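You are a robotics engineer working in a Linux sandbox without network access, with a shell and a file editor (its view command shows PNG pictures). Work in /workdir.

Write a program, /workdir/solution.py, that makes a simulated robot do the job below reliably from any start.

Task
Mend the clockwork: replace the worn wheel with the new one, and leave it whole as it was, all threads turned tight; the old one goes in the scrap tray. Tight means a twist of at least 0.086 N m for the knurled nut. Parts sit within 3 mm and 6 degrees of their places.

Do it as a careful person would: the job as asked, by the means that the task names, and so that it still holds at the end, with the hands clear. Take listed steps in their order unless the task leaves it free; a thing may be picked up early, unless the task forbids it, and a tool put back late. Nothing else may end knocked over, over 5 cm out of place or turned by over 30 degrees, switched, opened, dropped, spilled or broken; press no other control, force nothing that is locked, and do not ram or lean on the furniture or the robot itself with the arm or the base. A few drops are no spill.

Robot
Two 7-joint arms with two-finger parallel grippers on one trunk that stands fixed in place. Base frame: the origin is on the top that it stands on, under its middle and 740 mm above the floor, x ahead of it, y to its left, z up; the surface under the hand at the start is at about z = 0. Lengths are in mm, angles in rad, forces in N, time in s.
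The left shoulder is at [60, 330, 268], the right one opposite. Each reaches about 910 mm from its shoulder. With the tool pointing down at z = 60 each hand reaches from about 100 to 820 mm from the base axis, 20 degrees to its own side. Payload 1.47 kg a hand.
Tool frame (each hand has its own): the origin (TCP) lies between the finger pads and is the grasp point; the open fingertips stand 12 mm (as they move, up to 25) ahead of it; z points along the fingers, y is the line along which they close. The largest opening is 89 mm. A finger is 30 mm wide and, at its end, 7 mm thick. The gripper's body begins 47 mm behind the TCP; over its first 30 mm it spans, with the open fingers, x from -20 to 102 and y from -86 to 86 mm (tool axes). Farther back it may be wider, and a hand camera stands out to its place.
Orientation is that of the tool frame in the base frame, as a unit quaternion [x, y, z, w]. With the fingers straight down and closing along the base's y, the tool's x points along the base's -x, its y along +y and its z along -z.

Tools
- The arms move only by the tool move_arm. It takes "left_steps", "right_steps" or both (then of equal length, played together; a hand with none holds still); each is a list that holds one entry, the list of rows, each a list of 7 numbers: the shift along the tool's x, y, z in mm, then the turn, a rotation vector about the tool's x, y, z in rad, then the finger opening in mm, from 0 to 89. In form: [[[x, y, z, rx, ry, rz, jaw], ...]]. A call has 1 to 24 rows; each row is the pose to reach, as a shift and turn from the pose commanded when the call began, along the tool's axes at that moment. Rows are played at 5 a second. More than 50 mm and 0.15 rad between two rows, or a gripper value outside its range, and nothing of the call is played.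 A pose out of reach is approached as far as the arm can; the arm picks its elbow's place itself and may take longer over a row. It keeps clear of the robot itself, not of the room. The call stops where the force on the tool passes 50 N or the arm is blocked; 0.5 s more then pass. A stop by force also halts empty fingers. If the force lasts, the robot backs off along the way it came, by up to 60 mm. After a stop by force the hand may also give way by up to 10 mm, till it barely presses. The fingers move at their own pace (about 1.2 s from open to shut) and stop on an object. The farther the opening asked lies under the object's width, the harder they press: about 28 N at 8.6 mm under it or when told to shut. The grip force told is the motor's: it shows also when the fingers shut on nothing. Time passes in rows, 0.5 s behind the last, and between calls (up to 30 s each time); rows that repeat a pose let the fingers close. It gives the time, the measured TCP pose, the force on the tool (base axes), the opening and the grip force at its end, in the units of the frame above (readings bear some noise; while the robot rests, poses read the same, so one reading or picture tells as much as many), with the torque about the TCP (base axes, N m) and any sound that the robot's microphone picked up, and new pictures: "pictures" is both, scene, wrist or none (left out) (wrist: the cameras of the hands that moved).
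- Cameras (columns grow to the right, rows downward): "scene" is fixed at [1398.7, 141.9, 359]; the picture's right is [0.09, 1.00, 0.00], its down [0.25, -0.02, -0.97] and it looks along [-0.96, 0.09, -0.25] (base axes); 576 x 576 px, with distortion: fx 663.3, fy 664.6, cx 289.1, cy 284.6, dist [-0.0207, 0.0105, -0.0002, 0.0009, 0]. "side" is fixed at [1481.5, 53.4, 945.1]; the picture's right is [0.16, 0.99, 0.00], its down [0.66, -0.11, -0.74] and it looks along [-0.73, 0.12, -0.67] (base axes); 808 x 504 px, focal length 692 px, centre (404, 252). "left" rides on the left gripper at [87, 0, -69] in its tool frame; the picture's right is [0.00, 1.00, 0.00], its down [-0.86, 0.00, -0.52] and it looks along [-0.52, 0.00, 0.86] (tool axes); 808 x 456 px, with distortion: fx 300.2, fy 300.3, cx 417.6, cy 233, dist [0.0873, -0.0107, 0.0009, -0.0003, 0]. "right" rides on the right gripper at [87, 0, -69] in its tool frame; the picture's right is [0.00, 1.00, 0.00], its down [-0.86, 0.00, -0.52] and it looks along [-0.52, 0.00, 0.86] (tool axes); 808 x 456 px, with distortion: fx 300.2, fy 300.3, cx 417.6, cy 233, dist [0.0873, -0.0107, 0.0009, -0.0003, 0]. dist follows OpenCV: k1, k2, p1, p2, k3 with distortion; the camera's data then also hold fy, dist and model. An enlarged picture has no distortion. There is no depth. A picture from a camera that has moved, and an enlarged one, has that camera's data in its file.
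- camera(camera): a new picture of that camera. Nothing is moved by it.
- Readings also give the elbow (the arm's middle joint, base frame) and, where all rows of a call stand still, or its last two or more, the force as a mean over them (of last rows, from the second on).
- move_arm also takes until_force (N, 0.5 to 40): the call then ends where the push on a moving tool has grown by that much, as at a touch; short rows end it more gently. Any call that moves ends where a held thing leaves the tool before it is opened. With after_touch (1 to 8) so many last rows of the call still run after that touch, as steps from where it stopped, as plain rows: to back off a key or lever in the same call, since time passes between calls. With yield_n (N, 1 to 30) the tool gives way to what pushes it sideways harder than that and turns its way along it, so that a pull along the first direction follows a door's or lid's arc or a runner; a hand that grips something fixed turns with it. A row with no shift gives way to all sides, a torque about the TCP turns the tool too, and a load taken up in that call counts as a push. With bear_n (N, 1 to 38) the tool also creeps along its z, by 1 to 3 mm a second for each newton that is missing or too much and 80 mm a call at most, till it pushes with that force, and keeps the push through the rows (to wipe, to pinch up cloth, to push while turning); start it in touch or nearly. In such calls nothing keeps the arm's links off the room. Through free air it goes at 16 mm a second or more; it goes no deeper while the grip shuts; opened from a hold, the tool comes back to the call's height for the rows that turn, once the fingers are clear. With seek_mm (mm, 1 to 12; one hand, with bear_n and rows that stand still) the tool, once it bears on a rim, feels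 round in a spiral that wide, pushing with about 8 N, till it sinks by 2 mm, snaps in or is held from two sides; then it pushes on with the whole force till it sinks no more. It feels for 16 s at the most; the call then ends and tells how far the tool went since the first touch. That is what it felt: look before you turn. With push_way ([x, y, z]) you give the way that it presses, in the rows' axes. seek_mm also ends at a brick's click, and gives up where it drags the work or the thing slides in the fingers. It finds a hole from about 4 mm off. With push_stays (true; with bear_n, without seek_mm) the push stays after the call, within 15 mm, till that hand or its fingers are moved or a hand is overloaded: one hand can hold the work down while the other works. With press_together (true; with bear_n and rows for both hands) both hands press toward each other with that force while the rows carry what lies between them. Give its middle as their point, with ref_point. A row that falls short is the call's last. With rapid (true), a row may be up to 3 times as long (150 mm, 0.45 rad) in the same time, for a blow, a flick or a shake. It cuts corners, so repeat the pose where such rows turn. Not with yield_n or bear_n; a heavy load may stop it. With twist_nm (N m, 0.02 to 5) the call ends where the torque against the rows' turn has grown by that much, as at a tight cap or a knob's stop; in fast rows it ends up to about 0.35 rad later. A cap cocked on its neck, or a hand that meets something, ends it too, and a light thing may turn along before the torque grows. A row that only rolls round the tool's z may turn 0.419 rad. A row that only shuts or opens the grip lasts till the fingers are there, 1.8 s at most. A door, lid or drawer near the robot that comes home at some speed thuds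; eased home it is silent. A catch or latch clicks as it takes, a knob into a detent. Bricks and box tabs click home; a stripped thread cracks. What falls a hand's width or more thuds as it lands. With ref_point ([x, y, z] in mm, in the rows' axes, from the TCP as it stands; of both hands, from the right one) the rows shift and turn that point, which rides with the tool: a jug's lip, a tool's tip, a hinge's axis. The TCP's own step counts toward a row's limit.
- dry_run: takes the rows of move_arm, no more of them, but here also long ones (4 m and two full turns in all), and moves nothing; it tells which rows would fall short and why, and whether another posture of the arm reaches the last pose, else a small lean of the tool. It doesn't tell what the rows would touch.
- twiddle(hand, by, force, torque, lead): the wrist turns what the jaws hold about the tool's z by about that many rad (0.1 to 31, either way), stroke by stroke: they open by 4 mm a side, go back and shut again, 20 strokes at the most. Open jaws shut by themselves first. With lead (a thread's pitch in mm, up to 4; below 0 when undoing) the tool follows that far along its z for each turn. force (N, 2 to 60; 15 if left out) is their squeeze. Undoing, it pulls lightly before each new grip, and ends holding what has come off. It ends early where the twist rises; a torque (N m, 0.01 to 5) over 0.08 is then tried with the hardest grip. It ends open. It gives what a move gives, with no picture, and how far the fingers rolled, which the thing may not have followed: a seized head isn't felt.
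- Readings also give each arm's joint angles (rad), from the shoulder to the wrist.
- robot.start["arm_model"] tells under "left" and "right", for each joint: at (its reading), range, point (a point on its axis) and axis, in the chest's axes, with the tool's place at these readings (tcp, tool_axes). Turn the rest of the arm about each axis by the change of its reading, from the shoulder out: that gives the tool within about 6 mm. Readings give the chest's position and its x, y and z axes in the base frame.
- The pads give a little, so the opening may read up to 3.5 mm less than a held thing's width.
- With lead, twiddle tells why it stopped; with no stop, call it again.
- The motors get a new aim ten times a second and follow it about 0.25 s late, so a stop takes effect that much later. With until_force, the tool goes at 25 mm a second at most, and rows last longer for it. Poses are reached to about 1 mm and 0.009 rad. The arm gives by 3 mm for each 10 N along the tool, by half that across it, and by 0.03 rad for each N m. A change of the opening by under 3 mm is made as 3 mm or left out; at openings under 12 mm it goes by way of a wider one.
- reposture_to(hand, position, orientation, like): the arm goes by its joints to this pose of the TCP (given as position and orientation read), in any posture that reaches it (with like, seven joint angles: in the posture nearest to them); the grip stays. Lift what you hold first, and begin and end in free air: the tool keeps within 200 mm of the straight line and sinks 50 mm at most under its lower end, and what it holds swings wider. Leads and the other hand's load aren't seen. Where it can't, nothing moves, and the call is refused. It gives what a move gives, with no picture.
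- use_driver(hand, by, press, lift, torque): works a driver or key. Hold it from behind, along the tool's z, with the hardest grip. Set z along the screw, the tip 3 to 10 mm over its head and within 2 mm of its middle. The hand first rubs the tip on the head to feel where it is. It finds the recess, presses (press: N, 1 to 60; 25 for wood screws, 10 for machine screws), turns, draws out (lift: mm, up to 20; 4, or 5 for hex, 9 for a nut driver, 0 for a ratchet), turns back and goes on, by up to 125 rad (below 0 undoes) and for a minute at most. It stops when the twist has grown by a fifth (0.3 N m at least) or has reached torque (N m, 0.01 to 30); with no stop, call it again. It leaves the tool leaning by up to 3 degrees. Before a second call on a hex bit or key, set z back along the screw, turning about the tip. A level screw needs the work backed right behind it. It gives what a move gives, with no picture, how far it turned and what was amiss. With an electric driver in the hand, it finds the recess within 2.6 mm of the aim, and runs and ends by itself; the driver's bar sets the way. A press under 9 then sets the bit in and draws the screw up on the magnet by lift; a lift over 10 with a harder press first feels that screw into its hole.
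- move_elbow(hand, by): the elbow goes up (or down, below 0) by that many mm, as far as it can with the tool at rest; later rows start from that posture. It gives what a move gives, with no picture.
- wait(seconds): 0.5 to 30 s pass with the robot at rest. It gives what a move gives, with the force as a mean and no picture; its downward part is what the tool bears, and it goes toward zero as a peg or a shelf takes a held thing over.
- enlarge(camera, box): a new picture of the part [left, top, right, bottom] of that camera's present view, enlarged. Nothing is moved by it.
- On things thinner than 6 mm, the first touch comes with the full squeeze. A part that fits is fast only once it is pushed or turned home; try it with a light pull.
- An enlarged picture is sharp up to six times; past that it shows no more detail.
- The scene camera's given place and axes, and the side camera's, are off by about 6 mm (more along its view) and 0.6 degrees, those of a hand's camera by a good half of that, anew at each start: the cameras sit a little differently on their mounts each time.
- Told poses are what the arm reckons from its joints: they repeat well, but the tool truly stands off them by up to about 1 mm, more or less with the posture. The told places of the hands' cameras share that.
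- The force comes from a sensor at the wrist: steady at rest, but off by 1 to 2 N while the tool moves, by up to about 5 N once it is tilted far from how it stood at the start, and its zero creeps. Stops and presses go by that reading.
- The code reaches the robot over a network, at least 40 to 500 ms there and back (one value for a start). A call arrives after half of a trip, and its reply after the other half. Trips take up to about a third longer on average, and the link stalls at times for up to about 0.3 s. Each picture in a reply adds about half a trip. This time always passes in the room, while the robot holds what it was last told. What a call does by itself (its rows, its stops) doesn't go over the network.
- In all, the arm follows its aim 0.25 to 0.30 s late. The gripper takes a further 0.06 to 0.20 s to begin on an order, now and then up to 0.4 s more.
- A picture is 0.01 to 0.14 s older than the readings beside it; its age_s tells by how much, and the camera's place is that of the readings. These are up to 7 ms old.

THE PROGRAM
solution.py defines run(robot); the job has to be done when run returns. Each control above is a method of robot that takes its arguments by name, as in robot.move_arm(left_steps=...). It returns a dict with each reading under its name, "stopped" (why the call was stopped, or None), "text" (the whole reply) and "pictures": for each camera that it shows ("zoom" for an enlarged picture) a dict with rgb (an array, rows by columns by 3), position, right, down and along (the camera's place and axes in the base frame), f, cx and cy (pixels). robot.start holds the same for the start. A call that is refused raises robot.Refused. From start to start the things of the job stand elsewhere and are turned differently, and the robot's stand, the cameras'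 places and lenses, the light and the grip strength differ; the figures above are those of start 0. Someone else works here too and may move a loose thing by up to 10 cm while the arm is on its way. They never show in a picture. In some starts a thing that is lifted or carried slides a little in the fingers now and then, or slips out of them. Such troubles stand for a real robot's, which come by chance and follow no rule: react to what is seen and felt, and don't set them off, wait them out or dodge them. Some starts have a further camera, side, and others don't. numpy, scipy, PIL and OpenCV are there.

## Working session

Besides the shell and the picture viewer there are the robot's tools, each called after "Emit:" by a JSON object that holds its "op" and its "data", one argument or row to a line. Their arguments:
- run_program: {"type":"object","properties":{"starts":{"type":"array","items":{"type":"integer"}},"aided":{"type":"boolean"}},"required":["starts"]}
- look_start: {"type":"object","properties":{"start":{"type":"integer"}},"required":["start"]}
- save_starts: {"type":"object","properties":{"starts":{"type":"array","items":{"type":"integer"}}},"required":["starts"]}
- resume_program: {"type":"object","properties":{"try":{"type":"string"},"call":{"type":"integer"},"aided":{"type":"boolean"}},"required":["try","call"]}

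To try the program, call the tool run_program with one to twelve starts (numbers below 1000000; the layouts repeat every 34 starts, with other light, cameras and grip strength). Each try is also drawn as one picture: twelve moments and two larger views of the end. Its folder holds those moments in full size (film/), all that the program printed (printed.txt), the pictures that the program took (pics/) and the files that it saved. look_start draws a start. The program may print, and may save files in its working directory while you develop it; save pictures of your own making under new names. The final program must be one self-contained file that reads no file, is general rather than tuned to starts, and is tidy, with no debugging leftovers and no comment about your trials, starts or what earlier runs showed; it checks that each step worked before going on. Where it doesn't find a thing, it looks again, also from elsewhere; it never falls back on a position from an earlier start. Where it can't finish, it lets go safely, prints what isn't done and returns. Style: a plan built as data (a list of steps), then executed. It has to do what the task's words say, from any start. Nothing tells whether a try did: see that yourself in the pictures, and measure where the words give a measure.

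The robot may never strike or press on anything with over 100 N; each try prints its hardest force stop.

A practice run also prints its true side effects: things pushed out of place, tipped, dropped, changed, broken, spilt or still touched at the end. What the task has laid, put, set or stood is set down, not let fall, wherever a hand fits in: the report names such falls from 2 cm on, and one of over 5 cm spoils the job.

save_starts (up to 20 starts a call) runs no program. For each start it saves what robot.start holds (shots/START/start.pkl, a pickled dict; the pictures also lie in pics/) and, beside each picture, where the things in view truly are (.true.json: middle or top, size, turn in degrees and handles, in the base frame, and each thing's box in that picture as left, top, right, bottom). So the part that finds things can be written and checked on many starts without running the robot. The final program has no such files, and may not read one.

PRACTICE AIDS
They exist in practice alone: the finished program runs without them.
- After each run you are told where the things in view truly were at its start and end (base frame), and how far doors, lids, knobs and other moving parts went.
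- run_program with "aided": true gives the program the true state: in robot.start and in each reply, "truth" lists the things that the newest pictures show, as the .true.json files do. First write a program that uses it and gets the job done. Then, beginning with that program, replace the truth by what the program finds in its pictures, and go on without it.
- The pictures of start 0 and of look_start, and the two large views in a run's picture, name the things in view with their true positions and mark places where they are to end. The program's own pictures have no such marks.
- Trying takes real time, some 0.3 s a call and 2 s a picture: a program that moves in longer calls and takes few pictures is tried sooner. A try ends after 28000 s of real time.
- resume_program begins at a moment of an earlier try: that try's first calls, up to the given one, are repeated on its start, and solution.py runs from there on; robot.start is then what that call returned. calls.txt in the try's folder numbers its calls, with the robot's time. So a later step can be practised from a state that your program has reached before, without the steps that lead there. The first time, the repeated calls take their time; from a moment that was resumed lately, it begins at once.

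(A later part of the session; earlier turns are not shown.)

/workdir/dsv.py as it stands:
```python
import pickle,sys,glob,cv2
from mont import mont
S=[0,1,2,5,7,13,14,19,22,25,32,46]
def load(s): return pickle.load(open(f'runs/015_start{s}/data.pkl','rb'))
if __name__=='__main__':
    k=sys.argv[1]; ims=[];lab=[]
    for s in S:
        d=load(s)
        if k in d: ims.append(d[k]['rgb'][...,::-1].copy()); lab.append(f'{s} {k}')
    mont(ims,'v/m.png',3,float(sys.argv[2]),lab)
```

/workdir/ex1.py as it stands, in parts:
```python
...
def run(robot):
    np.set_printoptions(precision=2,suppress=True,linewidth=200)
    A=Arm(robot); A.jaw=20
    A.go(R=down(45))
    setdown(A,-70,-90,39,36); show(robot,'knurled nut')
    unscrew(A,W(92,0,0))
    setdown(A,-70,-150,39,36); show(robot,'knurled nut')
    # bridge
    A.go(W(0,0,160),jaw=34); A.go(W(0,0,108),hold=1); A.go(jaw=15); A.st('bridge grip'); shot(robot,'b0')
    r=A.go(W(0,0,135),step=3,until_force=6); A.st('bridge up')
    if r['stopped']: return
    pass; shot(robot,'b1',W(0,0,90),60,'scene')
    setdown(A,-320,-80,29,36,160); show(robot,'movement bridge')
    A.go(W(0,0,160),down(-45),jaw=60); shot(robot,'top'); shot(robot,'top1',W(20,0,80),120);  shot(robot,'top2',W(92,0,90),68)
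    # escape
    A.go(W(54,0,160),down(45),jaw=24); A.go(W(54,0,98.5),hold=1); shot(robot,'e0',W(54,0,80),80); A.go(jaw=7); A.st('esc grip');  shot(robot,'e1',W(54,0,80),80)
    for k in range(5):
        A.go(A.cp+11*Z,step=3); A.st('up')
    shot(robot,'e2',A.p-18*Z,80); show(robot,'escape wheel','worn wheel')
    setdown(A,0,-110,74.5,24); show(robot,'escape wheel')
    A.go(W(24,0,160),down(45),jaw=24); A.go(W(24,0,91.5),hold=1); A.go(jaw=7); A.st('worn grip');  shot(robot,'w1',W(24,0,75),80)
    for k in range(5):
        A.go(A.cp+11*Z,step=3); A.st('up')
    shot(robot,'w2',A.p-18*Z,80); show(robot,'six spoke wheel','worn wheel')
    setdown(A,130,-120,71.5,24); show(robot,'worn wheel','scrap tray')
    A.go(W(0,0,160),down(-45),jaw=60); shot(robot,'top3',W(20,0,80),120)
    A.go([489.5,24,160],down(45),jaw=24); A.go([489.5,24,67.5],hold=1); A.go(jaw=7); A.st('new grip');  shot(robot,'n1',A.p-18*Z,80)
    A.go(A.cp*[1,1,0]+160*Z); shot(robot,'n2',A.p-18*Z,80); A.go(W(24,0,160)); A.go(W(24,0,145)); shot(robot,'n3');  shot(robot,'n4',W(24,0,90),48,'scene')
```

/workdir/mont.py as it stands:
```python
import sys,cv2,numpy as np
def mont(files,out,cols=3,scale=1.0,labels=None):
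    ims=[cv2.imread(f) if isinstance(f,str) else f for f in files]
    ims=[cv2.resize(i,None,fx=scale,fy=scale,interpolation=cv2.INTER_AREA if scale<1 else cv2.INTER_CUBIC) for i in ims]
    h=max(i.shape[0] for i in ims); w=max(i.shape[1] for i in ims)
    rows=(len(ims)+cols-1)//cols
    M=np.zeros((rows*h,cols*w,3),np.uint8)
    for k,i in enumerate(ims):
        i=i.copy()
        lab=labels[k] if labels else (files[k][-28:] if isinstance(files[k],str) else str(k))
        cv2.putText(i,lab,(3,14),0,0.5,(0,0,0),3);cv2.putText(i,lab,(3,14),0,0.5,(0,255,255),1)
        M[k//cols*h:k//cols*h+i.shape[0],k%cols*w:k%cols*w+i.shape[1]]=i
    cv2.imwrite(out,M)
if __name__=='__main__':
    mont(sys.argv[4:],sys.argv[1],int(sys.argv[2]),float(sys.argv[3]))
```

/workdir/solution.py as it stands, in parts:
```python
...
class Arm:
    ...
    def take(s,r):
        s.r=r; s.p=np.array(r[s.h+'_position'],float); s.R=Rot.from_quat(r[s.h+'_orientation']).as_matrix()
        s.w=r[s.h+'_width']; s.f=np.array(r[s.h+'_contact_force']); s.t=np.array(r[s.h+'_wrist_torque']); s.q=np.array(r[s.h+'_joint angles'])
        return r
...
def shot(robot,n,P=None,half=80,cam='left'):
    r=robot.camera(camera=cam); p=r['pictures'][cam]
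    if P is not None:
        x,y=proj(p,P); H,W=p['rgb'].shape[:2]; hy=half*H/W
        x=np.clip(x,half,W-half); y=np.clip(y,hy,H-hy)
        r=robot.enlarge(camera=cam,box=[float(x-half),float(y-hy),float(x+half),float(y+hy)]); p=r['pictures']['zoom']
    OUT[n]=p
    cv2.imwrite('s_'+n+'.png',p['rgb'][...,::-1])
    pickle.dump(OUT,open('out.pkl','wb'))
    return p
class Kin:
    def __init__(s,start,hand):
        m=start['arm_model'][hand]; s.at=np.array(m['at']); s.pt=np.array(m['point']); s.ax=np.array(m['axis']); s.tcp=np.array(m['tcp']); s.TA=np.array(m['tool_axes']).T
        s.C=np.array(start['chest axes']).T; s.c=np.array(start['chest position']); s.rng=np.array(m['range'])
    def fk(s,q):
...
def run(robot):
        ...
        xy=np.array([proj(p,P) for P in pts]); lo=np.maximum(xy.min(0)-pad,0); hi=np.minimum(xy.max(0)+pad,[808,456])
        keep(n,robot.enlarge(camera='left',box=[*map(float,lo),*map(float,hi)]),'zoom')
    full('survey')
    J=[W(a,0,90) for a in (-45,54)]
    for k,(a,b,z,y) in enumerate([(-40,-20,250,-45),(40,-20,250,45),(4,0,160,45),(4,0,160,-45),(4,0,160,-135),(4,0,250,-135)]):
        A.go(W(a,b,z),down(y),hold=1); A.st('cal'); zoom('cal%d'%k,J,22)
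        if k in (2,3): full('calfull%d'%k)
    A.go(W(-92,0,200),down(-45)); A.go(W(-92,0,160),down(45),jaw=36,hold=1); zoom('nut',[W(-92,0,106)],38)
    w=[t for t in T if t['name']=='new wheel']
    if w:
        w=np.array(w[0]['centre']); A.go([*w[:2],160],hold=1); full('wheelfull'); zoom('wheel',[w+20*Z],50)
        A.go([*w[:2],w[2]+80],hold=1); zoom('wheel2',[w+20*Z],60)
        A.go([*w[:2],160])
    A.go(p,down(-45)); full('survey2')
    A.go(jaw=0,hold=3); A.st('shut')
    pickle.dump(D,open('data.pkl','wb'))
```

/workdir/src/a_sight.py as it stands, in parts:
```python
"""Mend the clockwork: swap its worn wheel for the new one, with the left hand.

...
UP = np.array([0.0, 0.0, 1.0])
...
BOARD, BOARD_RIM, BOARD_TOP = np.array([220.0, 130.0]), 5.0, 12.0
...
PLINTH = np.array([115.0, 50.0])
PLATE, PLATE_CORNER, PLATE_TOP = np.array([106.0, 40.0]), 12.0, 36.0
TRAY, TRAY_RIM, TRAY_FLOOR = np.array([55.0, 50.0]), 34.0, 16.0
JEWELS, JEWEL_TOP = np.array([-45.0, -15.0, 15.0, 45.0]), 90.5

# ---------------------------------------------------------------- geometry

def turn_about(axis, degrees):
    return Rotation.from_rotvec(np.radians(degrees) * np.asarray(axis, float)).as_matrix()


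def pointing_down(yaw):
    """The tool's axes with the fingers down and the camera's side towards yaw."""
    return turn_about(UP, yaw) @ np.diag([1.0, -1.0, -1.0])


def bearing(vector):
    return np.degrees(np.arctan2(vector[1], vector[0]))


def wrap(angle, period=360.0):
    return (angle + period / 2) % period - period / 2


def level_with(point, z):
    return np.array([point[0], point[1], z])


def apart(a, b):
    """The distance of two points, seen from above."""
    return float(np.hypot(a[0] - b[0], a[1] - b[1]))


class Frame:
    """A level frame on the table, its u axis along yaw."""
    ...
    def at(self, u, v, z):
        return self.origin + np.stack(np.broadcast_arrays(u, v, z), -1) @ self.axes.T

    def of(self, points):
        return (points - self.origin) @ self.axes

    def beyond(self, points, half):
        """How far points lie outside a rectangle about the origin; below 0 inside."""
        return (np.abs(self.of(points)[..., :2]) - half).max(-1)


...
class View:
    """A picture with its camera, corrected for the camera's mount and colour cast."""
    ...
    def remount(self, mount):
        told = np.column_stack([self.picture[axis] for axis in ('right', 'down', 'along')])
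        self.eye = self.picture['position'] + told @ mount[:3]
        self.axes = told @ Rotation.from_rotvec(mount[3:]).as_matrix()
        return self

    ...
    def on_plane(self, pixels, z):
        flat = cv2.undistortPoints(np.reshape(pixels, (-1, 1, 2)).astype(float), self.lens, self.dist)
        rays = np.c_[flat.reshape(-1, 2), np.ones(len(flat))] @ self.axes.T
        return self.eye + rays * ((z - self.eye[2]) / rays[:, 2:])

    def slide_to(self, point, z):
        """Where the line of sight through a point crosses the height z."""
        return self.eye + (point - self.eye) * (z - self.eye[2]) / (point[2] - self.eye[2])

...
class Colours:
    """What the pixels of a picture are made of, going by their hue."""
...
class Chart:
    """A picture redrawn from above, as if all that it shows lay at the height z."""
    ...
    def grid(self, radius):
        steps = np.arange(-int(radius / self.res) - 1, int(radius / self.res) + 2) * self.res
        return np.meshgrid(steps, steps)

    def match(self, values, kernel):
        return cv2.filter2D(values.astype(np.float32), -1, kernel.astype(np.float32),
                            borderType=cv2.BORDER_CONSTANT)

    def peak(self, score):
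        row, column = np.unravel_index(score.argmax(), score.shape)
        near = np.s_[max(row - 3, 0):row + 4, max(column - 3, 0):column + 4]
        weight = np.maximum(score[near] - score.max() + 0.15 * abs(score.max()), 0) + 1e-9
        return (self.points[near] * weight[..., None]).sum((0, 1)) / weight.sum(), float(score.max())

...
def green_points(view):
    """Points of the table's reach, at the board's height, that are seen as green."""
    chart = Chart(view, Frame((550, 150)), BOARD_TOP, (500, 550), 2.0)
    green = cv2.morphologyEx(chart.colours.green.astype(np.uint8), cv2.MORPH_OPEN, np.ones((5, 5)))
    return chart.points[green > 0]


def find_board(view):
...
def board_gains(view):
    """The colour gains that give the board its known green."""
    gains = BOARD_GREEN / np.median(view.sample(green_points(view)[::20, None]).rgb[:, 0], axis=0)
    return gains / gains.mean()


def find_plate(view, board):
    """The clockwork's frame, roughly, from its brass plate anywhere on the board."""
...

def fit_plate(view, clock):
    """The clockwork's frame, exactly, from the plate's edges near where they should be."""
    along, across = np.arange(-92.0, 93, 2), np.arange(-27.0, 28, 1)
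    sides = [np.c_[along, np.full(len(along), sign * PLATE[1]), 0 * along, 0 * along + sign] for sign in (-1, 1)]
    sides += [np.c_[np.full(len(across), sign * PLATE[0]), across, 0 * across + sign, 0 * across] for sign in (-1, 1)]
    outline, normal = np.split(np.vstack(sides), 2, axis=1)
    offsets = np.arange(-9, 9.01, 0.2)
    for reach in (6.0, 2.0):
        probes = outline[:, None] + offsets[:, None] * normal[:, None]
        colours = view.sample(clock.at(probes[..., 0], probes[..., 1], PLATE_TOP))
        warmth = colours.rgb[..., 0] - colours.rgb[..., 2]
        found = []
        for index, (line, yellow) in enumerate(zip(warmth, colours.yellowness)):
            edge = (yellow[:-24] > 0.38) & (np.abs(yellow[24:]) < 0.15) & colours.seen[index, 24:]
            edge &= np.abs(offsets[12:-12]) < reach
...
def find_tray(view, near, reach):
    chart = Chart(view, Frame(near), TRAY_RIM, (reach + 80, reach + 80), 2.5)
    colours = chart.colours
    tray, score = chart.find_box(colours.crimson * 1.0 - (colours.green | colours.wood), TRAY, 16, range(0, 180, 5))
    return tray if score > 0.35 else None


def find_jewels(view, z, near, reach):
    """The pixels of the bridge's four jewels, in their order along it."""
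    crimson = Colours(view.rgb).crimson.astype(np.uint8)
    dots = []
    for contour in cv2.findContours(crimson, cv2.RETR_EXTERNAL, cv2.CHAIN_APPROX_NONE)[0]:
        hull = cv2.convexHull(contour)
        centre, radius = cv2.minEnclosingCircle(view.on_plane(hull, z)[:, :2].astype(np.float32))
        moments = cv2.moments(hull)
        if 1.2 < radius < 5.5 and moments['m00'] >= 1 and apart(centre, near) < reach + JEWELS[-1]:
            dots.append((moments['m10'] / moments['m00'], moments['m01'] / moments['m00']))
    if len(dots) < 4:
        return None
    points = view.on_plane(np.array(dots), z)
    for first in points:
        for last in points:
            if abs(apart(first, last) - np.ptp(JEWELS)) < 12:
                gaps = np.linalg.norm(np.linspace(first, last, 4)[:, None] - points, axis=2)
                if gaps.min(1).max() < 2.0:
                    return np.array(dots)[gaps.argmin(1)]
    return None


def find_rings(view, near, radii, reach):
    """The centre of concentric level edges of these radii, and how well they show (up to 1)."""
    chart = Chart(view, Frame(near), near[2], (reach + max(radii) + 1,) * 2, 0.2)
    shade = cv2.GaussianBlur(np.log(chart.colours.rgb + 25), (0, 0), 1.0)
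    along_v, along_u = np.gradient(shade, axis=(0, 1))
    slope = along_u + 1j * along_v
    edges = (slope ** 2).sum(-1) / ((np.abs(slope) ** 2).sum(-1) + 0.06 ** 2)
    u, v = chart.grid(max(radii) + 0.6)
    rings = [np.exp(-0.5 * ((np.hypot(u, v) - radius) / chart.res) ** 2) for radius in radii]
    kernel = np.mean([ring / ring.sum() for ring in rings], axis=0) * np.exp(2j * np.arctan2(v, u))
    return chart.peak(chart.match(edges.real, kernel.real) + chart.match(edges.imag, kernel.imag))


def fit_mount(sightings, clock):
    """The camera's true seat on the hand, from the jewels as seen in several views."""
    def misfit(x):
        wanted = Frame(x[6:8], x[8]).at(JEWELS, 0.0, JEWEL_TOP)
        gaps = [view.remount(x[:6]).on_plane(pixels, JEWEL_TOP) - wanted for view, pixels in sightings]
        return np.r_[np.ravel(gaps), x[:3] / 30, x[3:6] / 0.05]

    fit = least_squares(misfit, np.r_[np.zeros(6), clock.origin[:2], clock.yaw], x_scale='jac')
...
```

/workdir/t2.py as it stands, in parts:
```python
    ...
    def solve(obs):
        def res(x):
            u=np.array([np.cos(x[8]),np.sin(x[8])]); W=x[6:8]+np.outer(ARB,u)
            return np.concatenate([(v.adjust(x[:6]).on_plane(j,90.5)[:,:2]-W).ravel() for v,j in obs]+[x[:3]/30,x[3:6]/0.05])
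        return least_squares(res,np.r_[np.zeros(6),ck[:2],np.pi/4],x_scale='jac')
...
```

```bash
cd /workdir; python3 - <<'E'
s=open('src/a_sight.py').read()
old=s[s.index("    along, across = np.arange(-92.0, 93, 2)"):s.index("    offsets = np.arange(-9, 9.01, 0.2)")]
s=s.replace(old,"    outline, normal = plate_outline()\n")
s=s.replace('''def fit_plate(view, clock):''','''def plate_outline():
    """Points along the plate's rounded outline, and the way out at each."""
    straight = PLATE - PLATE_CORNER
    corners = straight * [[1, 1], [-1, 1], [-1, -1], [1, -1]]
    cores, turns = [], []
    for side, corner in enumerate(corners):
        count = 90 if side % 2 == 0 else 55
        cores += [corner] * 18 + list(np.linspace(corner, corners[(side + 1) % 4], count))
        turns += list(90 * side + np.linspace(0, 90, 18)) + [90 * side + 90] * count
    normal = np.c_[np.cos(np.radians(turns)), np.sin(np.radians(turns))]
    return cores + PLATE_CORNER * normal, normal


def fit_plate(view, clock):''')
old=s[s.index('def find_jewels'):s.index('def find_rings')]
s=s.replace(old,'''def find_jewels(view, near, yaw, reach):
    """The pixels of the bridge's jewels and their places along it; an inner one may be hidden."""
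    crimson = Colours(view.rgb).crimson.astype(np.uint8)
    dots = []
    for contour in cv2.findContours(crimson, cv2.RETR_EXTERNAL, cv2.CHAIN_APPROX_NONE)[0]:
        hull = cv2.convexHull(contour)
        centre, radius = cv2.minEnclosingCircle(view.on_plane(hull, near[2])[:, :2].astype(np.float32))
        moments = cv2.moments(hull)
        if 1.2 < radius < 5.5 and moments['m00'] >= 1 and apart(centre, near) < reach + JEWELS[-1]:
            dots.append((moments['m10'] / moments['m00'], moments['m01'] / moments['m00']))
    if len(dots) < 3:
        return None
    points = view.on_plane(np.array(dots), near[2])
    for first in points:
        for last in points:
            if abs(apart(first, last) - np.ptp(JEWELS)) < 12 and abs(wrap(bearing(last - first) - yaw)) <= 90:
                gaps = np.linalg.norm(np.linspace(first, last, 4)[:, None] - points, axis=2)
                shown = gaps.min(1) < 2.5
                if shown.sum() >= 3:
                    return np.array(dots)[gaps.argmin(1)][shown], JEWELS[shown]
    return None


''')
s=s.replace('''        wanted = Frame(x[6:8], x[8]).at(JEWELS, 0.0, JEWEL_TOP)
        gaps = [view.remount(x[:6]).on_plane(pixels, JEWEL_TOP) - wanted for view, pixels in sightings]
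        return np.r_[np.ravel(gaps), x[:3] / 30, x[3:6] / 0.05]
''','''        bridge = Frame(x[6:8], x[8])
        gaps = [view.remount(x[:6]).on_plane(pixels, JEWEL_TOP) - bridge.at(along, 0.0, JEWEL_TOP)
                for view, pixels, along in sightings]
        return np.r_[np.vstack(gaps).ravel(), x[:3] / 30, x[3:6] / 0.05]
''')
s+='''

class Ground:
    """The table about the clockwork, as one wide picture shows it."""

    def __init__(self, view, board, clock):
        self.view, self.board, self.clock = view, board, clock
        area = Frame(clock.at(-110, -95, 0), clock.yaw), (420, 180)
        self.low = Chart(view, area[0], BOARD_TOP / 2, area[1], 2.0)
        self.high = Chart(view, area[0], TRAY_RIM, area[1], 2.0)
        low, high = self.low.colours, self.high.colours
        edge = board.beyond(self.low.points, BOARD)
        table = (edge > 4) & low.wood
        table &= low.light > 0.45 * np.median(low.light[table])
        bare = (table | (edge < -BOARD_RIM) & low.green) & ~high.brass & ~high.crimson
        self.cluttered = cv2.morphologyEx((~bare).astype(np.uint8), cv2.MORPH_OPEN, np.ones((2, 2)))
        self.cluttered[clock.beyond(self.low.points, PLINTH) < 2] = 1

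    def level(self, point):
        return BOARD_TOP if self.board.beyond(point, BOARD) < 0 else 0.0

    def clutter_about(self, half, turn):
        """For each place, how much clutter lies in a rectangle about it."""
        u, v = self.low.grid(np.hypot(*half))
        box = Frame((0, 0), turn).beyond(np.dstack([u, v, 0 * u]), half) < 0
        return box.sum() - self.low.match(1 - self.cluttered, box)

    def free_spot(self, kind, near, shoulder):
        """The nearest place, and a yaw, with room for the part and for the hand."""
        points, spots = self.low.points, []
        u, v, _ = np.moveaxis(self.clock.of(points), -1, 0)
        reach = np.linalg.norm(points[..., :2] - shoulder[:2], axis=-1)
        handy = (v < -100) | (v < -10) & (u < -220)
        handy &= (reach > 280) & (reach < 660) & (np.linalg.norm(points, axis=-1) > 240)
        for turn in kind.turns:
            free = points[handy & (self.clutter_about(np.array(kind.room), turn) < 0.5)]
            spots += [(spot, self.clock.yaw + turn) for spot in free]
        return min(spots, key=lambda spot: apart(spot[0], near), default=None)

    def likely_places(self, kind):
        """The tops of whatever looks like a part of this kind, the likeliest first."""
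        if kind is BRIDGE:
            near = level_with(self.board.origin, kind.height + BOARD_TOP / 2)
            jewels = find_jewels(self.view, near, self.clock.yaw, 500)
            return [] if jewels is None else [self.view.on_plane(jewels[0][[0, -1]], near[2]).mean(0)]
        chart = Chart(self.view, self.low.frame, kind.face + BOARD_TOP / 2, (420, 180), 1.0)
        radius = np.hypot(*chart.grid(kind.radius + 8))
        rim = (radius < kind.radius - 1) & (radius > kind.radius - 6)
        around = (radius > kind.radius + 3) & (radius < kind.radius + 8)
        score = chart.match(getattr(chart.colours, kind.colour), rim / rim.sum() - around / around.sum())
        score[self.clock.beyond(chart.points, PLINTH) < 5] = 0
        places = []
        while len(places) < 4:
            place, best = chart.peak(score)
            if best < 0.3:
                break
            places.append(level_with(place, self.level(place) + kind.height))
            score[np.linalg.norm(chart.points - place, axis=-1) < 1.5 * kind.radius] = 0
        return places
'''
s=s.replace('''

# ---------------------------------------------------------------- geometry
''','''PITCH = 0.8


@dataclass(frozen=True)
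class Kind:
    """The make of a part. It is handled by the middle of its top."""
    height: float
    seat: float  # height of its top in the clockwork
    entry: float  # height of the pin's tip that it goes over
    width: float  # between the pads
    depth: float  # of its top beyond the TCP, when held
    rings: tuple = ()  # radii of the round edges on its top
    radius: float = 0.0  # of its widest face ...
    face: float = 0.0  # ... and that face's height
    colour: str = 'brass'
    room: tuple = (30, 42)  # half the space that it and the fingers need
    turns: tuple = (0,)  # the ways that it may be set aside


NUT = Kind(16, 106, 97, 23.5, 12.5, (2.8,), 12, 16, 'grey', (26, 45))
WHEEL = Kind(41, 77, 84.5, 12.8, 14.5, (3.0, 6.1), 22.5, 29)
ESCAPE = Kind(48, 84, 84.5, 12.8, 14.5, (3.0, 6.1), 18.5, 36)
BRIDGE = Kind(11, 90, 97, 20, 18, room=(114, 42), turns=(0, -90))


@dataclass
class Part:
    name: str
    kind: Kind
    u: float  # its place along the clockwork
    state: str = 'seated'  # or 'held', 'loose', 'lost', 'scrapped'
    top: np.ndarray = None  # where it stands when loose
    yaw: float = 0.0


# ---------------------------------------------------------------- geometry
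''')
open('src/a_sight.py','w').write(s)
E
cat > src/b_hand.py <<'E'


# ------------------------------------------------------------------ motion

class Trouble(Exception):
    """A step has gone wrong."""


class Dropped(Trouble):
    """The held part has left the fingers."""


class Hand:
    """One arm: its readings, the pose that it was last told, and its moves."""

    def __init__(self, robot, side):
        self.robot, self.side = robot, side
        self.read(robot.start)
        self.aim, self.aim_axes, self.jaw = self.position, self.axes, self.width
        model, chest = robot.start['arm_model'][side], np.array(robot.start['chest axes'])
        self.model_joints = np.array(model['at'])
        self.model_pivots = robot.start['chest position'] + np.array(model['point']) @ chest
        self.model_spindles = np.array(model['axis']) @ chest
        self.model_tool = (robot.start['chest position'] + np.array(model['tcp']) @ chest,
                           (np.array(model['tool_axes']) @ chest).T)
        self.shoulder = self.model_pivots[0]

    def read(self, reply):
        self.position = np.array(reply[self.side + '_position'], float)
        self.axes = Rotation.from_quat(reply[self.side + '_orientation']).as_matrix()
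        self.force = np.array(reply[self.side + '_contact_force'], float)
        self.width = reply[self.side + '_width']
        self.joints = reply[self.side + '_joint angles']
        return reply

    def play(self, poses, **options):
        """Go through (position, axes, opening) rows. Returns the reason of a stop, if any."""
        for first in range(0, len(poses), 24):
            rows = [[*(position - self.aim) @ self.aim_axes,
                     *Rotation.from_matrix(self.aim_axes.T @ axes).as_rotvec(), jaw]
                    for position, axes, jaw in poses[first:first + 24]]
            steps = {self.side + '_steps': [np.array(rows).tolist()]}
            stopped = self.read(self.robot.move_arm(**steps, **options))['stopped']
            position, axes, self.jaw = poses[first:first + 24][-1]
            if not stopped:
                self.aim, self.aim_axes = position, axes
                continue
            way = position - self.aim
            if "row's line" in stopped and way.any():
                self.aim = self.aim + way * ((self.position - self.aim) @ way) / (way @ way)
            else:
                self.aim, self.aim_axes = self.position, self.axes
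            if 'left the tool' in stopped:
                raise Dropped('it slipped out of the fingers')
            return stopped
        return None

    def line(self, position, axes, step, turn=0.14):
        """The rows of a straight move."""
        spin = Rotation.from_matrix(self.aim_axes.T @ axes).as_rotvec()
        count = max(int(np.ceil(max(np.linalg.norm(position - self.aim) / step, np.linalg.norm(spin) / turn))), 1)
        return [(self.aim + (position - self.aim) * share,
                 self.aim_axes @ Rotation.from_rotvec(spin * share).as_matrix(), self.jaw)
                for share in np.arange(1, count + 1) / count]

    def move(self, position, axes=None, step=30.0):
        """Move through free air."""
        rows = self.line(position, self.aim_axes if axes is None else axes, step)
        stopped = self.play(rows + rows[-1:])
        if stopped or np.linalg.norm(self.position - self.aim) > 6:
            self.aim, self.aim_axes = self.position, self.axes
            raise Trouble(f'the {self.side} hand did not get where it was sent ({stopped or "out of reach"})')
        drift = Rotation.from_matrix(self.axes @ self.aim_axes.T).as_rotvec()
        self.aim = self.aim + 0.2 * (self.position - self.aim)
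        self.aim_axes = Rotation.from_rotvec(0.2 * drift).as_matrix() @ self.aim_axes

    def feel(self, z, step, force):
        """Go straight up or down to the height z. True if something was met on the way."""
        return bool(self.play(self.line(level_with(self.aim, z), self.aim_axes, step), until_force=force))

    def set_jaw(self, opening):
        self.play([(self.aim, self.aim_axes, opening)])

    def forward(self, joints):
        """The tool's pose at these joint angles, with each joint's pivot and axis."""
        turn, shift, pivots, spindles = np.eye(3), np.zeros(3), [], []
        for pivot, spindle, angle in zip(self.model_pivots, self.model_spindles, joints - self.model_joints):
            pivots.append(turn @ pivot + shift)
            spindles.append(turn @ spindle)
            own = Rotation.from_rotvec(spindle * angle).as_matrix()
            turn, shift = turn @ own, shift + turn @ (pivot - own @ pivot)
        return turn @ self.model_tool[0] + shift, turn @ self.model_tool[1], np.array(pivots), np.array(spindles)

    def posture(self, position, axes):
        """Joint angles for a pose with the elbow straight up; None if there are none."""
        joints, free = np.array([0, 0.2, 0, 1.4, 0, 1.2, 0]), [0, 1, 3, 4, 5, 6]
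        for _ in range(100):
            tcp, tool, pivots, spindles = self.forward(joints)
            error = np.r_[(position - tcp) / 300, Rotation.from_matrix(axes @ tool.T).as_rotvec()]
            if np.linalg.norm(error) < 1e-3:
                return joints
            slope = np.c_[np.cross(spindles, tcp - pivots) / 300, spindles][free].T
            change = slope.T @ np.linalg.solve(slope @ slope.T + 1e-3 * np.eye(6), error)
            joints[free] += change * min(1, 0.3 / np.abs(change).max())
        return None

    def reposture(self, position, axes):
        """Go to a pose by the joints, ending with the elbow up, clear of what stands on the table."""
        joints = self.posture(position, axes)
        if joints is None:
            raise Trouble('the place is out of reach')
        self.read(self.robot.reposture_to(hand=self.side, position=position.tolist(), like=joints.tolist(),
                                          orientation=Rotation.from_matrix(axes).as_quat().tolist()))
        self.aim, self.aim_axes = self.position, self.axes
E
cat > src/c_job.py <<'E'


# --------------------------------------------------------------------- job

CLEAR = 112.0  # what is carried passes above this height
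ROOM = 10.5  # the fingers open by this much about a part, and are told to shut by as much under it
STROKE = 170.0  # a turn of the wrist that keeps the camera on the free side
MISSES = [(0, 0), (0, 0), (1.5, 0), (-1.5, 0), (0, 1.5), (0, -1.5), (3, 0), (-3, 0)]
JEWEL_VIEWS = [(-40, -20, 250, -90), (40, -20, 250, 0), (4, 0, 160, 0),
               (4, 0, 160, -90), (4, 0, 160, -180), (4, 0, 250, -180)]


class Job:
    def __init__(self, robot):
        self.robot, self.hand = robot, Hand(robot, 'left')
        self.parts = {part.name: part for part in (
            Part('near nut', NUT, -92), Part('far nut', NUT, 92), Part('bridge', BRIDGE, 0),
            Part('escape wheel', ESCAPE, 54), Part('worn wheel', WHEEL, 24), Part('new wheel', WHEEL, 24, 'lost'))}
        self.mount, self.gains = np.zeros(6), np.ones(3)
        self.board = self.clock = self.tray = self.ground = None
        start = View(robot.start['pictures']['left'])
        self.camera = (start, self.hand.position, self.hand.axes)

    @property
    def held(self):
        return next((part for part in self.parts.values() if part.state == 'held'), None)

    # Looking

    def look(self):
        return View(self.hand.read(self.robot.camera(camera='left'))['pictures']['left'], self.mount, self.gains)

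    def zoom(self, centre, half, yaw=0.0):
        """An enlarged picture of a level rectangle."""
        view, position, axes = self.camera
        corners = Frame(centre, yaw).at(np.array([-1, 1, 1, -1]) * half[0], np.array([-1, -1, 1, 1]) * half[1], centre[2])
        pixels = view.remount(self.mount).pixels((corners - self.hand.position) @ self.hand.axes @ axes.T + position)
        size = np.array(view.rgb.shape[1::-1])
        span = size * np.clip((np.ptp(pixels, axis=0) / size).max(), 1 / 6, 1)
        low = np.clip((pixels.min(0) + pixels.max(0) - span) / 2, 0, size - span)
        reply = self.robot.enlarge(camera='left', box=[*map(float, low), *map(float, np.minimum(low + span, size))])
        return View(reply['pictures']['zoom'], self.mount, self.gains)

    def sight(self, kind, near, yaw, reach):
        """The top of a part that is level with `near`, its yaw, and the view; None if it isn't there."""
        if kind is BRIDGE:
            view = self.zoom(near, (JEWELS[-1] + reach + 5, reach + 5), yaw)
            jewels = find_jewels(view, near + (JEWEL_TOP - kind.seat) * UP, yaw, reach)
            if jewels is None:
                return None
            way, middle = np.polyfit(jewels[1], view.on_plane(jewels[0], near[2] + JEWEL_TOP - kind.seat), 1)
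            return level_with(middle, near[2]), bearing(way), view
        view = self.zoom(near, (reach + 8, reach + 8), bearing(self.hand.axes[:, 0]))
        top, score = find_rings(view, near, kind.rings, reach)
        return (top, yaw, view) if score > (0.6 if kind is NUT else 0.4) else None

    def survey(self):
        """Look over the whole work from high up."""
        for u, v in ((-30, -110), (-90, -130), (20, -130)):
            self.travel(self.clock.at(u, v, 340), self.clock.yaw - 90)
            if self.take_in(self.look()):
                return
        raise Trouble('the board and the clockwork are not to be seen')

    def take_in(self, view):
        board = find_board(view)
        clock = board and find_plate(view, board)
        if not clock:
            return False
        if not self.clock or apart(clock.origin, self.clock.origin) > 4 or abs(wrap(clock.yaw - self.clock.yaw)) > 2:
            self.clock = clock
        self.board, self.ground = board, Ground(view, board, self.clock)
        self.tray = find_tray(view, board.origin, 280)
        return True

    def track_clock(self):
        """Measure the clockwork's place anew, since it is loose."""
        for u in (19, 10, 28):
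            self.travel(self.clock.at(u, 0, max(self.clear_height(), 150)), self.clock.yaw)
            clock = fit_plate(self.look(), self.clock)
            if clock:
                self.clock = clock
                return
            self.survey()
        raise Trouble("the clockwork's plate is not to be seen")

    def pinpoint(self, part):
        """Look at a loose part from two heights, for its exact place. False if it isn't there."""
        kind, lines = part.kind, []
        for height, reach in ((115, 22), (55, 8)):
            self.travel(part.top + height * UP, part.yaw)
            found = self.sight(kind, part.top, part.yaw, reach)
            if not found:
                return False
            part.top, part.yaw, view = found
            lines.append((part.top, view.slide_to(part.top, part.top[2] + 1) - part.top))
        (first, rise), (last, last_rise) = lines
        gap, closing = (last - first)[:2], (rise - last_rise)[:2]
        off = gap @ closing / (closing @ closing)
        level = min((0.0, BOARD_TOP), key=lambda z: abs(last[2] + off - z - kind.height))
        if abs(last[2] + off - level - kind.height) > 4.5 or np.linalg.norm(gap - off * closing) > 1.5:
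            return False
        part.top = last + (level + kind.height - last[2]) * last_rise
        return True

    def search(self, part):
        """Find a part that isn't where it was thought to be."""
        self.survey()
        others = [other.top for other in self.parts.values() if other.state in ('loose', 'scrapped') and other is not part]
        for place in self.ground.likely_places(part.kind):
            if all(apart(place, top) > 15 for top in others):
                part.top, part.yaw = place, self.clock.yaw + (part.kind is BRIDGE) * wrap(part.yaw - self.clock.yaw)
                if self.pinpoint(part):
                    part.state = 'loose'
                    return
        raise Trouble(f'the {part.name} is not to be found')

    def offset_in_hand(self, part):
        """From the TCP to the held part's top, in the base's axes."""
        self.check_grip(part)
        near = self.hand.position + part.kind.depth * self.hand.axes[:, 2]
        found = self.sight(part.kind, near, bearing(self.hand.axes[:, 0]), 8)
        if not found:
            raise Trouble(f'the {part.name} sits badly in the fingers')
        return found[0] - self.hand.position

    # Moving and gripping

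    def clear_height(self):
        """The least height of the TCP at which the hand and its load pass over everything."""
        return CLEAR + (self.held.kind.height + self.held.kind.depth if self.held else 30)

    def travel(self, position, yaw, axes=None):
        """Go to a pose by way of a safe height."""
        hand, axes = self.hand, pointing_down(yaw) if axes is None else axes
        step = 20 if self.held else 40
        if apart(position, hand.aim) > 6 or np.abs(axes - hand.aim_axes).max() > 0.1:
            if hand.aim[2] < self.clear_height() - 2:
                hand.move(level_with(hand.aim, self.clear_height()), step=step)
            if position[2] < self.clear_height():
                hand.move(level_with(position, self.clear_height()), axes, step)
        hand.move(position, axes, step)

    def check_grip(self, part):
        if abs(self.hand.width - part.kind.width) > 3:
            raise Dropped(f'the {part.name} is not between the fingers')

    def grip(self, part, top, yaw):
        hand, kind = self.hand, part.kind
        hand.jaw = kind.width + ROOM
        self.travel(top + 45 * UP, yaw)
        if hand.feel(top[2] + kind.depth, 4, 4):
            hand.move(hand.aim + 30 * UP)
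            raise Trouble(f'the fingers met something on their way to the {part.name}')
        hand.set_jaw(kind.width - ROOM)
        if abs(hand.width - kind.width) > 3:
            self.release(part, part.state)
            raise Trouble(f'the fingers missed the {part.name}')

    def release(self, part, state):
        self.hand.set_jaw(part.kind.width + ROOM)
        part.state = state
        self.hand.move(self.hand.aim - 35 * self.hand.aim_axes[:, 2], step=12)

    def take(self, part):
        """Get a part into the hand, from wherever it is."""
        if part.state == 'held':
            return
        if part.state == 'seated':
            return self.unscrew(part) if part.kind is NUT else self.lift_off(part)
        self.hand.jaw = part.kind.width + ROOM
        if part.state == 'lost' or not self.pinpoint(part):
            part.state = 'lost'
            self.search(part)
        self.grip(part, part.top, part.yaw)
        part.state = 'held'
        self.hand.move(self.hand.aim + 15 * UP, step=5)

    def lift_off(self, part):
        """Draw a wheel or the bridge off its pins."""
        hand, kind = self.hand, part.kind
        self.track_clock()
        self.grip(part, self.clock.at(part.u, 0, kind.seat), self.clock.yaw)
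        part.state = 'held'
        for _ in range(5):
            if not hand.feel(kind.entry + 4 + kind.height + kind.depth, 3, 6):
                return
            hand.play([(hand.aim + 0.15 * level_with(hand.force, 0) - UP, hand.aim_axes, hand.jaw)])
        hand.feel(kind.seat + kind.depth, 2, 4)
        self.release(part, 'seated')
        raise Trouble(f'the {part.name} is stuck on its pins')

    def lower(self, part, top, yaw, axes=None):
        """Lower the held part till it stands with its top at this place. False if something is in the way."""
        hand = self.hand
        axes = pointing_down(yaw) if axes is None else axes
        goal = top - part.kind.depth * axes[:, 2]
        self.travel(goal + 55 * UP, yaw, axes)
        self.check_grip(part)
        if not hand.feel(goal[2] + 9, 4, 3):
            hand.feel(goal[2] - 4, 1, 2)
        if hand.position[2] > goal[2] + 9:
            hand.move(goal + 55 * UP, step=10)
            return False
        part.top, part.yaw = level_with(hand.position + part.kind.depth * axes[:, 2], top[2]), yaw
        return True

    # Threads

    def regrip(self, part, centre, yaw):
        """Let go of a nut, roll the wrist to this yaw and grip it again."""
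        hand = self.hand
        hand.set_jaw(part.kind.width + ROOM)
        hand.play([(centre, hand.aim_axes, hand.jaw)])
        hand.play(hand.line(centre, pointing_down(yaw), 40, 0.38) + [(centre, pointing_down(yaw), part.kind.width - ROOM)])
        if abs(hand.width - part.kind.width) > 3:
            raise Dropped(f'the {part.name} is not between the fingers')

    def roll(self, angle, rise, turn=0.38, **options):
        """Turn the gripped nut. Returns whether the turn was stopped, and a better guess of the nut's axis."""
        hand = self.hand
        centre = hand.aim + rise * UP
        stopped = hand.play(hand.line(centre, turn_about(UP, angle) @ hand.aim_axes, 40, turn), **options)
        return bool(stopped), centre + np.clip(0.08 * level_with(hand.force, 0), -0.4, 0.4)

    def sight_nut(self, part):
        """The top of a nut that is on its stud."""
        seat = self.clock.at(part.u, 0, NUT.seat)
        self.travel(seat + 55 * UP, self.clock.yaw)
        found = self.sight(NUT, seat, self.clock.yaw, 8)
        if not found:
            raise Trouble(f'the {part.name} is not on its stud')
        return found[0]

    def unscrew(self, part):
        hand, lead = self.hand, PITCH * STROKE / 360
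        self.track_clock()
        self.grip(part, self.sight_nut(part), self.clock.yaw)
        centre = hand.aim
        for stroke in range(24):
            self.regrip(part, centre, self.clock.yaw - STROKE)
            _, centre = self.roll(STROKE, lead)
            if stroke * lead > 3:
                if not hand.feel(centre[2] + 6, 1, 2):
                    part.state = 'held'
                    return
                hand.play([(centre, hand.aim_axes, hand.jaw)])
        self.release(part, 'seated')
        raise Trouble(f'the {part.name} does not come off')

    def screw_down(self, part):
        """Turn a nut that sits on its stud till it is tight."""
        hand, lead = self.hand, PITCH * STROKE / 360
        centre, lowest = hand.aim, NUT.seat + NUT.depth - 1
        part.state = 'seated'
        for stroke in range(24):
            if stroke:
                self.regrip(part, centre, self.clock.yaw)
            tight, centre = self.roll(-STROKE, -lead if centre[2] > lowest else 0, twist_nm=0.1)
            if tight and centre[2] < lowest + 2.5:
                break
        else:
            self.release(part, 'seated')
            raise Trouble(f'the {part.name} does not get tight')
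        # A stop by twist rocks the wrist back, so the last strokes run on till the pads slip.
        for turn in (0.38, 0.14):
            self.regrip(part, centre, self.clock.yaw)
            _, centre = self.roll(-STROKE, 0, turn)
        self.release(part, 'seated')

    # The steps of the plan

    def get_ready(self):
        """Swing the right arm aside, and find the work with the left hand's camera."""
        hand, other = self.hand, Hand(self.robot, 'right')
        arm = other.aim - other.shoulder
        swing = min(-15 - bearing(arm), 0)
        turns = [turn_about(UP, angle) for angle in np.linspace(0, swing, int(-swing / 3) + 2)[1:]]
        other.play([(other.shoulder + turn @ arm, turn @ other.aim_axes, other.jaw) for turn in turns])
        hand.move(level_with(hand.aim, max(hand.aim[2], 350)))
        green = np.vstack([green_points(View(picture)) for picture in self.robot.start['pictures'].values()])
        guesses = [np.median(green, axis=0)] if len(green) > 1000 else []
        for guess in guesses + [(x, y) for y in (150, -50, 300) for x in (450, 620)]:
            position = level_with(guess, 340)
            while hand.posture(position, pointing_down(-45)) is None:
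                position += 0.05 * level_with(hand.shoulder - position, 0)
            hand.reposture(position, pointing_down(-45))
            view = self.look()
            if find_board(view):
                self.gains = self.gains * board_gains(view)
                if self.take_in(View(view.picture, self.mount, self.gains)):
                    return
        raise Trouble('the clockwork is not to be found')

    def calibrate(self):
        """Learn how the camera truly sits on the hand."""
        sightings = []
        for u, v, z, turn in JEWEL_VIEWS:
            self.travel(self.clock.at(u, v, z), self.clock.yaw + turn)
            middle = self.clock.at(0, 0, JEWEL_TOP)
            view = self.zoom(middle, (JEWELS[-1] + 20, 20), self.clock.yaw)
            jewels = find_jewels(view, middle, self.clock.yaw, 25)
            if jewels:
                sightings.append((view, *jewels))
        fit = len(sightings) >= 5 and fit_mount(sightings, self.clock)
        if not fit:
            self.survey()
            raise Trouble("the bridge's jewels are not seen well enough")
        self.mount, self.clock = fit

    def set_aside(self, name):
        part = self.parts[name]
        self.survey()
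        self.take(part)
        spot = self.ground.free_spot(part.kind, self.clock.at(part.u, 0, 0), self.hand.shoulder)
        if spot is None:
            raise Trouble(f'there is no room for the {name}')
        if not self.lower(part, level_with(spot[0], self.ground.level(spot[0]) + part.kind.height), spot[1]):
            raise Trouble(f'something is in the way of the {name}')
        self.release(part, 'loose')

    def scrap(self, name):
        part, hand = self.parts[name], self.hand
        self.survey()
        if not self.tray:
            raise Trouble('the scrap tray is not to be found')
        self.take(part)
        inward = level_with(hand.shoulder - self.tray.origin, 0)
        inward /= np.linalg.norm(inward)
        top = level_with(self.tray.origin + 12 * inward, self.ground.level(self.tray.origin) + 4 + part.kind.height)
        for lean in (0, 10, 15, 20, 25, 30):
            axes = turn_about(np.cross(UP, inward), lean) @ pointing_down(self.clock.yaw - 45)
            goal = top + np.sin(np.radians(lean)) * part.kind.height * inward
            joints = hand.posture(goal - part.kind.depth * axes[:, 2], axes)
            if joints is not None and joints[1] < 0.85:
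                break
        self.travel(level_with(goal - part.kind.depth * axes[:, 2], self.clear_height()), 0, axes)
        tray = find_tray(self.look(), self.tray.origin, 60)
        if not tray or apart(tray.origin, self.tray.origin) > 15:
            raise Trouble('the scrap tray has moved')
        if not self.lower(part, goal, self.clock.yaw - 45, axes):
            raise Trouble('something is in the way in the scrap tray')
        self.release(part, 'scrapped')

    def put_on(self, name):
        """Set a part over its pins and down on its seat; screw it tight if it is a nut."""
        part, hand = self.parts[name], self.hand
        kind = part.kind
        self.take(part)
        self.track_clock()
        entry, home = kind.entry + kind.height + kind.depth, kind.seat + kind.depth
        for du, dv in MISSES:
            goal = level_with(self.clock.at(part.u + du, dv, 0) - self.offset_in_hand(part), entry + 6)
            if apart(goal, hand.aim) > 6:
                self.travel(level_with(goal, self.clear_height()), self.clock.yaw)
            hand.move(goal, pointing_down(self.clock.yaw), 5)
            if kind is NUT:
                hand.feel(home, 0.7, 3)
                if hand.position[2] < entry - 1:
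                    return self.screw_down(part)
            else:
                met = hand.feel(entry - 7, 1.2, 4) or hand.feel(min(home + 4, hand.aim[2] - 1), 3, 5)
                if not met:
                    hand.feel(home - 3, 1, 3)
                if abs(hand.position[2] - home) < 2:
                    return self.release(part, 'seated')
            hand.move(level_with(hand.aim, entry + 6), step=5)
        raise Trouble(f'the {name} does not go on')

    def withdraw(self):
        self.travel(self.clock.at(-30, -110, 300), self.clock.yaw - 90)

    def recover(self, trouble):
        if isinstance(trouble, Dropped) and self.held:
            self.held.state = 'lost'


PLAN = [
    ('find the clockwork', Job.get_ready),
    ('calibrate the hand camera', Job.calibrate),
    ('unscrew the near nut', Job.set_aside, 'near nut'),
    ('unscrew the far nut', Job.set_aside, 'far nut'),
    ('lift off the bridge', Job.set_aside, 'bridge'),
    ('lift off the escape wheel', Job.set_aside, 'escape wheel'),
    ('put the worn wheel in the scrap tray', Job.scrap, 'worn wheel'),
    ('fit the new wheel', Job.put_on, 'new wheel'),
    ('refit the escape wheel', Job.put_on, 'escape wheel'),
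    ('refit the bridge', Job.put_on, 'bridge'),
    ('screw the far nut tight', Job.put_on, 'far nut'),
    ('screw the near nut tight', Job.put_on, 'near nut'),
    ('take the hand clear', Job.withdraw),
]
TRIES = 3


def run(robot):
    job = Job(robot)
    for index, (task, action, *arguments) in enumerate(PLAN):
        for _ in range(TRIES):
            try:
                action(job, *arguments)
                break
            except (Trouble, robot.Refused) as trouble:
                print(f'{task}: {trouble}')
                job.recover(trouble)
        else:
            print('Not done:', '; '.join(step[0] for step in PLAN[index:]))
            return
    print('The clockwork is mended.')
E
cat > src/z_dev.py <<'E'


# ---- dev tail
import sys, io, time
np.set_printoptions(precision=2, suppress=True, linewidth=220)
_LOG = open('log.txt', 'w'); _S = {'t': 0, 'n': 0}
def _log(*a):
    print('%4d %6.1f' % (_S['n'], _S['t']), *a, file=_LOG); _LOG.flush()
def _wrap(cls, name, after):
    f = getattr(cls, name)
    def g(self, *a, **k):
        r = f(self, *a, **k); after(self, r, *a, **k); return r
    setattr(cls, name, g)
def _rd(h, r, reply):
    _S['t'] = reply['clock']; h.reply = reply
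    snd = [l for l in reply.get('text', '').split('\n') if any(w in l.lower() for w in ('sound', 'heard', 'thud', 'crack', 'click'))]
    if snd: _log('SOUND', snd)
_wrap(Hand, 'read', _rd)
def _st(h): return 'p %s e %s F %s Tz %s w %s' % (h.position, h.position - h.aim, h.force, h.reply[h.side + '_wrist_torque'][2], h.width)
_wrap(Hand, 'feel', lambda h, r, z, s, f: _log('  feel to %.1f' % z, r, _st(h)))
_wrap(Hand, 'set_jaw', lambda h, r, o: o < h.width - 3 and _log('  grip', _st(h), 'gf', h.reply['left_finger_force']))
_wrap(Hand, 'move', lambda h, r, *a, **k: (abs(h.joints[2]) > 0.7 or h.joints[1] > 0.85) and _log('  JOINTS', h.joints))
_wrap(Job, 'roll', lambda j, r, a, *b, **k: _log('  roll', r[0], 'yaw %.0f' % bearing(j.hand.axes[:, 0]), _st(j.hand), 'c', j.clock.of(r[1])))
_wrap(Job, 'track_clock', lambda j, r: _log(' clock', j.clock.origin[:2], round(j.clock.yaw, 2)))
_wrap(Job, 'sight', lambda j, r, k, near, *a: _log('  sight', None if r is None else (j.clock.of(r[0]), r[0] - near, round(r[1], 1))))
_wrap(Job, 'offset_in_hand', lambda j, r, p: _log('  inhand', r @ j.hand.axes))
_wrap(Job, 'pinpoint', lambda j, r, p: _log(' pinpoint', p.name, r, p.top))
_wrap(Job, 'lower', lambda j, r, p, top, *a: _log(' lower', p.name, r, j.clock.of(top), _st(j.hand)))
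_wrap(Job, 'recover', lambda j, r, t: _log('TROUBLE', repr(t), _st(j.hand)))
_wrap(Job, 'fit_done' if hasattr(Job, 'fit_done') else 'release', lambda j, r, p, s: _log('RELEASE', p.name, s))
_fr = find_rings
def find_rings(*a):
    r = _fr(*a); _log('   rings %.2f' % r[1]); return r
class _Proxy:
    def __init__(s, robot): s._r = robot
    def __getattr__(s, k):
        v = getattr(s._r, k)
        if k in ('start', 'Refused'): return v
        def g(**kw):
            _S['n'] += 1; r = v(**kw)
            if r.get('stopped') and 'changed by as much' not in r['stopped'] and 'torque grew' not in r['stopped']: _log('STOP', r['stopped'])
            return r
        return g
_run = run
def run(robot):
    _run(_Proxy(robot))
E
cat > mk.sh <<'E'
#!/bin/bash
cd /workdir
if [ "$1" = final ]; then cat src/a_sight.py src/b_hand.py src/c_job.py > solution.py; else cat src/a_sight.py src/b_hand.py src/c_job.py src/z_dev.py > solution.py; fi
python3 -c "import solution" && rm -f log.txt; wc -l solution.py
E
chmod +x mk.sh; ./mk.sh
cat > t8.py <<'E'
import sys,time; sys.path.insert(0,'src')
from dsv import *
from a_sight import *
np.set_printoptions(precision=1,suppress=True,linewidth=220)
FIX=pickle.load(open('v/fix.pkl','rb')); ims=[]
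for s in S:
    d=load(s); T={t['name']:t for t in d['survey']['truth']}; x=FIX[s]; c=Frame(x[6:8],np.degrees(x[8]))
    g=board_gains(View(d['survey'])); v=View(d['survey'],x[:6],g); b=find_board(v); t0=time.time(); G=Ground(v,b,c)
    f=fit_plate(View(d['calfull2'],x[:6],g),c)
    sp=[G.free_spot(k,c.at(u,0,0),np.array([60,330,268.])) for k,u in((NUT,-92),(BRIDGE,0))]
    print(s,c.of(f.origin),[(c.of(p[0])[:2],round(p[1])) for p in sp],[p-T['new wheel']['centre'] for p in G.likely_places(WHEEL)],G.likely_places(NUT),round(time.time()-t0,1))
    im=np.clip(G.low.colours.rgb,0,255).astype(np.uint8)[::-1,:,::-1].copy(); im[G.cluttered[::-1]>0,0]=255; ims.append(im)
mont(ims,'v/m.png',3,1.3,[str(s) for s in S])
E
python3 t8.py | sed 's/array//g'
```

```text
956 solution.py
0 [-0.2  0.3  0. ] [(([ -92., -101.]), 45), (([ -20., -101.]), 45)] [([ 5.5,  1.4, 20. ])] [([487.5, 205.3,  28. ]), ([653.4, 370.9,  28. ])] 0.3
1 [-0.2  0.2  0. ] [(([ -80., -101.]), 45), (([-266.,  -29.]), -45)] [([-3.7, -0.9, 20. ])] [([415.7, 206.2,  28. ]), ([584.2, 369.8,  28. ])] 0.2
2 [-0.4  0.2  0. ] [(([ -92., -101.]), 45), (([ -20., -101.]), 45)] [([-3.1,  1.2, 20. ])] [([453.5, 243.1,  28. ]), ([621.4, 408. ,  28. ])] 0.2
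5 [-0.3  0.3  0. ] [(([ -92., -101.]), 45), (([ -20., -101.]), 45)] [([ 4.4,  0.9, 20. ])] [([453.5, 172.3,  28. ]), ([620.7, 337.3,  28. ])] 0.2
7 [-0.1  0.4  0. ] [(([ -58., -101.]), 45), (([-264.,  -29.]), -45)] [([-1.9, -0.3, 20. ])] [([311.4, 241.9,  28. ]), ([480. , 405.5,  28. ]), ([  7.5, -34.4,  16. ]), ([59.8, 19. , 16. ])] 0.2
13 [-0.3  0.3  0. ] [(([ -92., -101.]), 45), (([ -20., -101.]), 45)] [([-3.7,  1.6, 20. ])] [([453.2, 242.6,  28. ]), ([621.3, 404.4,  28. ])] 0.2
14 [-0.   0.3  0. ] [(([ -92., -101.]), 45), (([-326.,  -29.]), -45)] [([ 6.9,  0.1, 20. ])] [([585.9, 440.5,  28. ]), ([418.7, 276.2,  28. ]), ([653.3, 553.4,  16. ])] 0.2
19 [-0.   0.1  0. ] [(([ -92., -101.]), 45), (([ -20., -101.]), 45)] [([ 3.4,  1.8, 20. ])] [([452.6, 241.6,  28. ]), ([620.6, 405.4,  28. ])] 0.2
22 [0.  0.2 0. ] [(([ -92., -101.]), 45), (([ -20., -101.]), 45)] [([-4.1,  1.6, 20. ])] [([345.4, 207.9,  28. ]), ([512.7, 372.5,  28. ]), ([330.4, 219. ,  16. ])] 0.2
25 [-0.   0.1  0. ] [(([ -92., -101.]), 45), (([-268.,  -29.]), -45)] [([-4. ,  0.4, 20. ])] [([488.4, 207.4,  28. ]), ([656.3, 371.5,  28. ])] 0.2
32 [0.1 0.3 0. ] [(([ -76., -101.]), 45), (([-264.,  -29.]), -45)] [([-1.8,  0.8, 20. ])] [([622.5, 406.4,  28. ]), ([453.4, 243.4,  28. ]), ([413.8, 229.7,  16. ]), ([387.3, 201.4,  16. ])] 0.2
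46 [-0.2  0.2  0. ] [(([ -92., -101.]), 45), (([ -20., -101.]), 45)] [([-2.4,  0.4, 20. ])] [([656.9, 370.2,  28. ]), ([487.8, 207.1,  28. ]), ([509.2, 256.9,  16. ]), ([489.1, 247.5,  16. ])] 0.2
```

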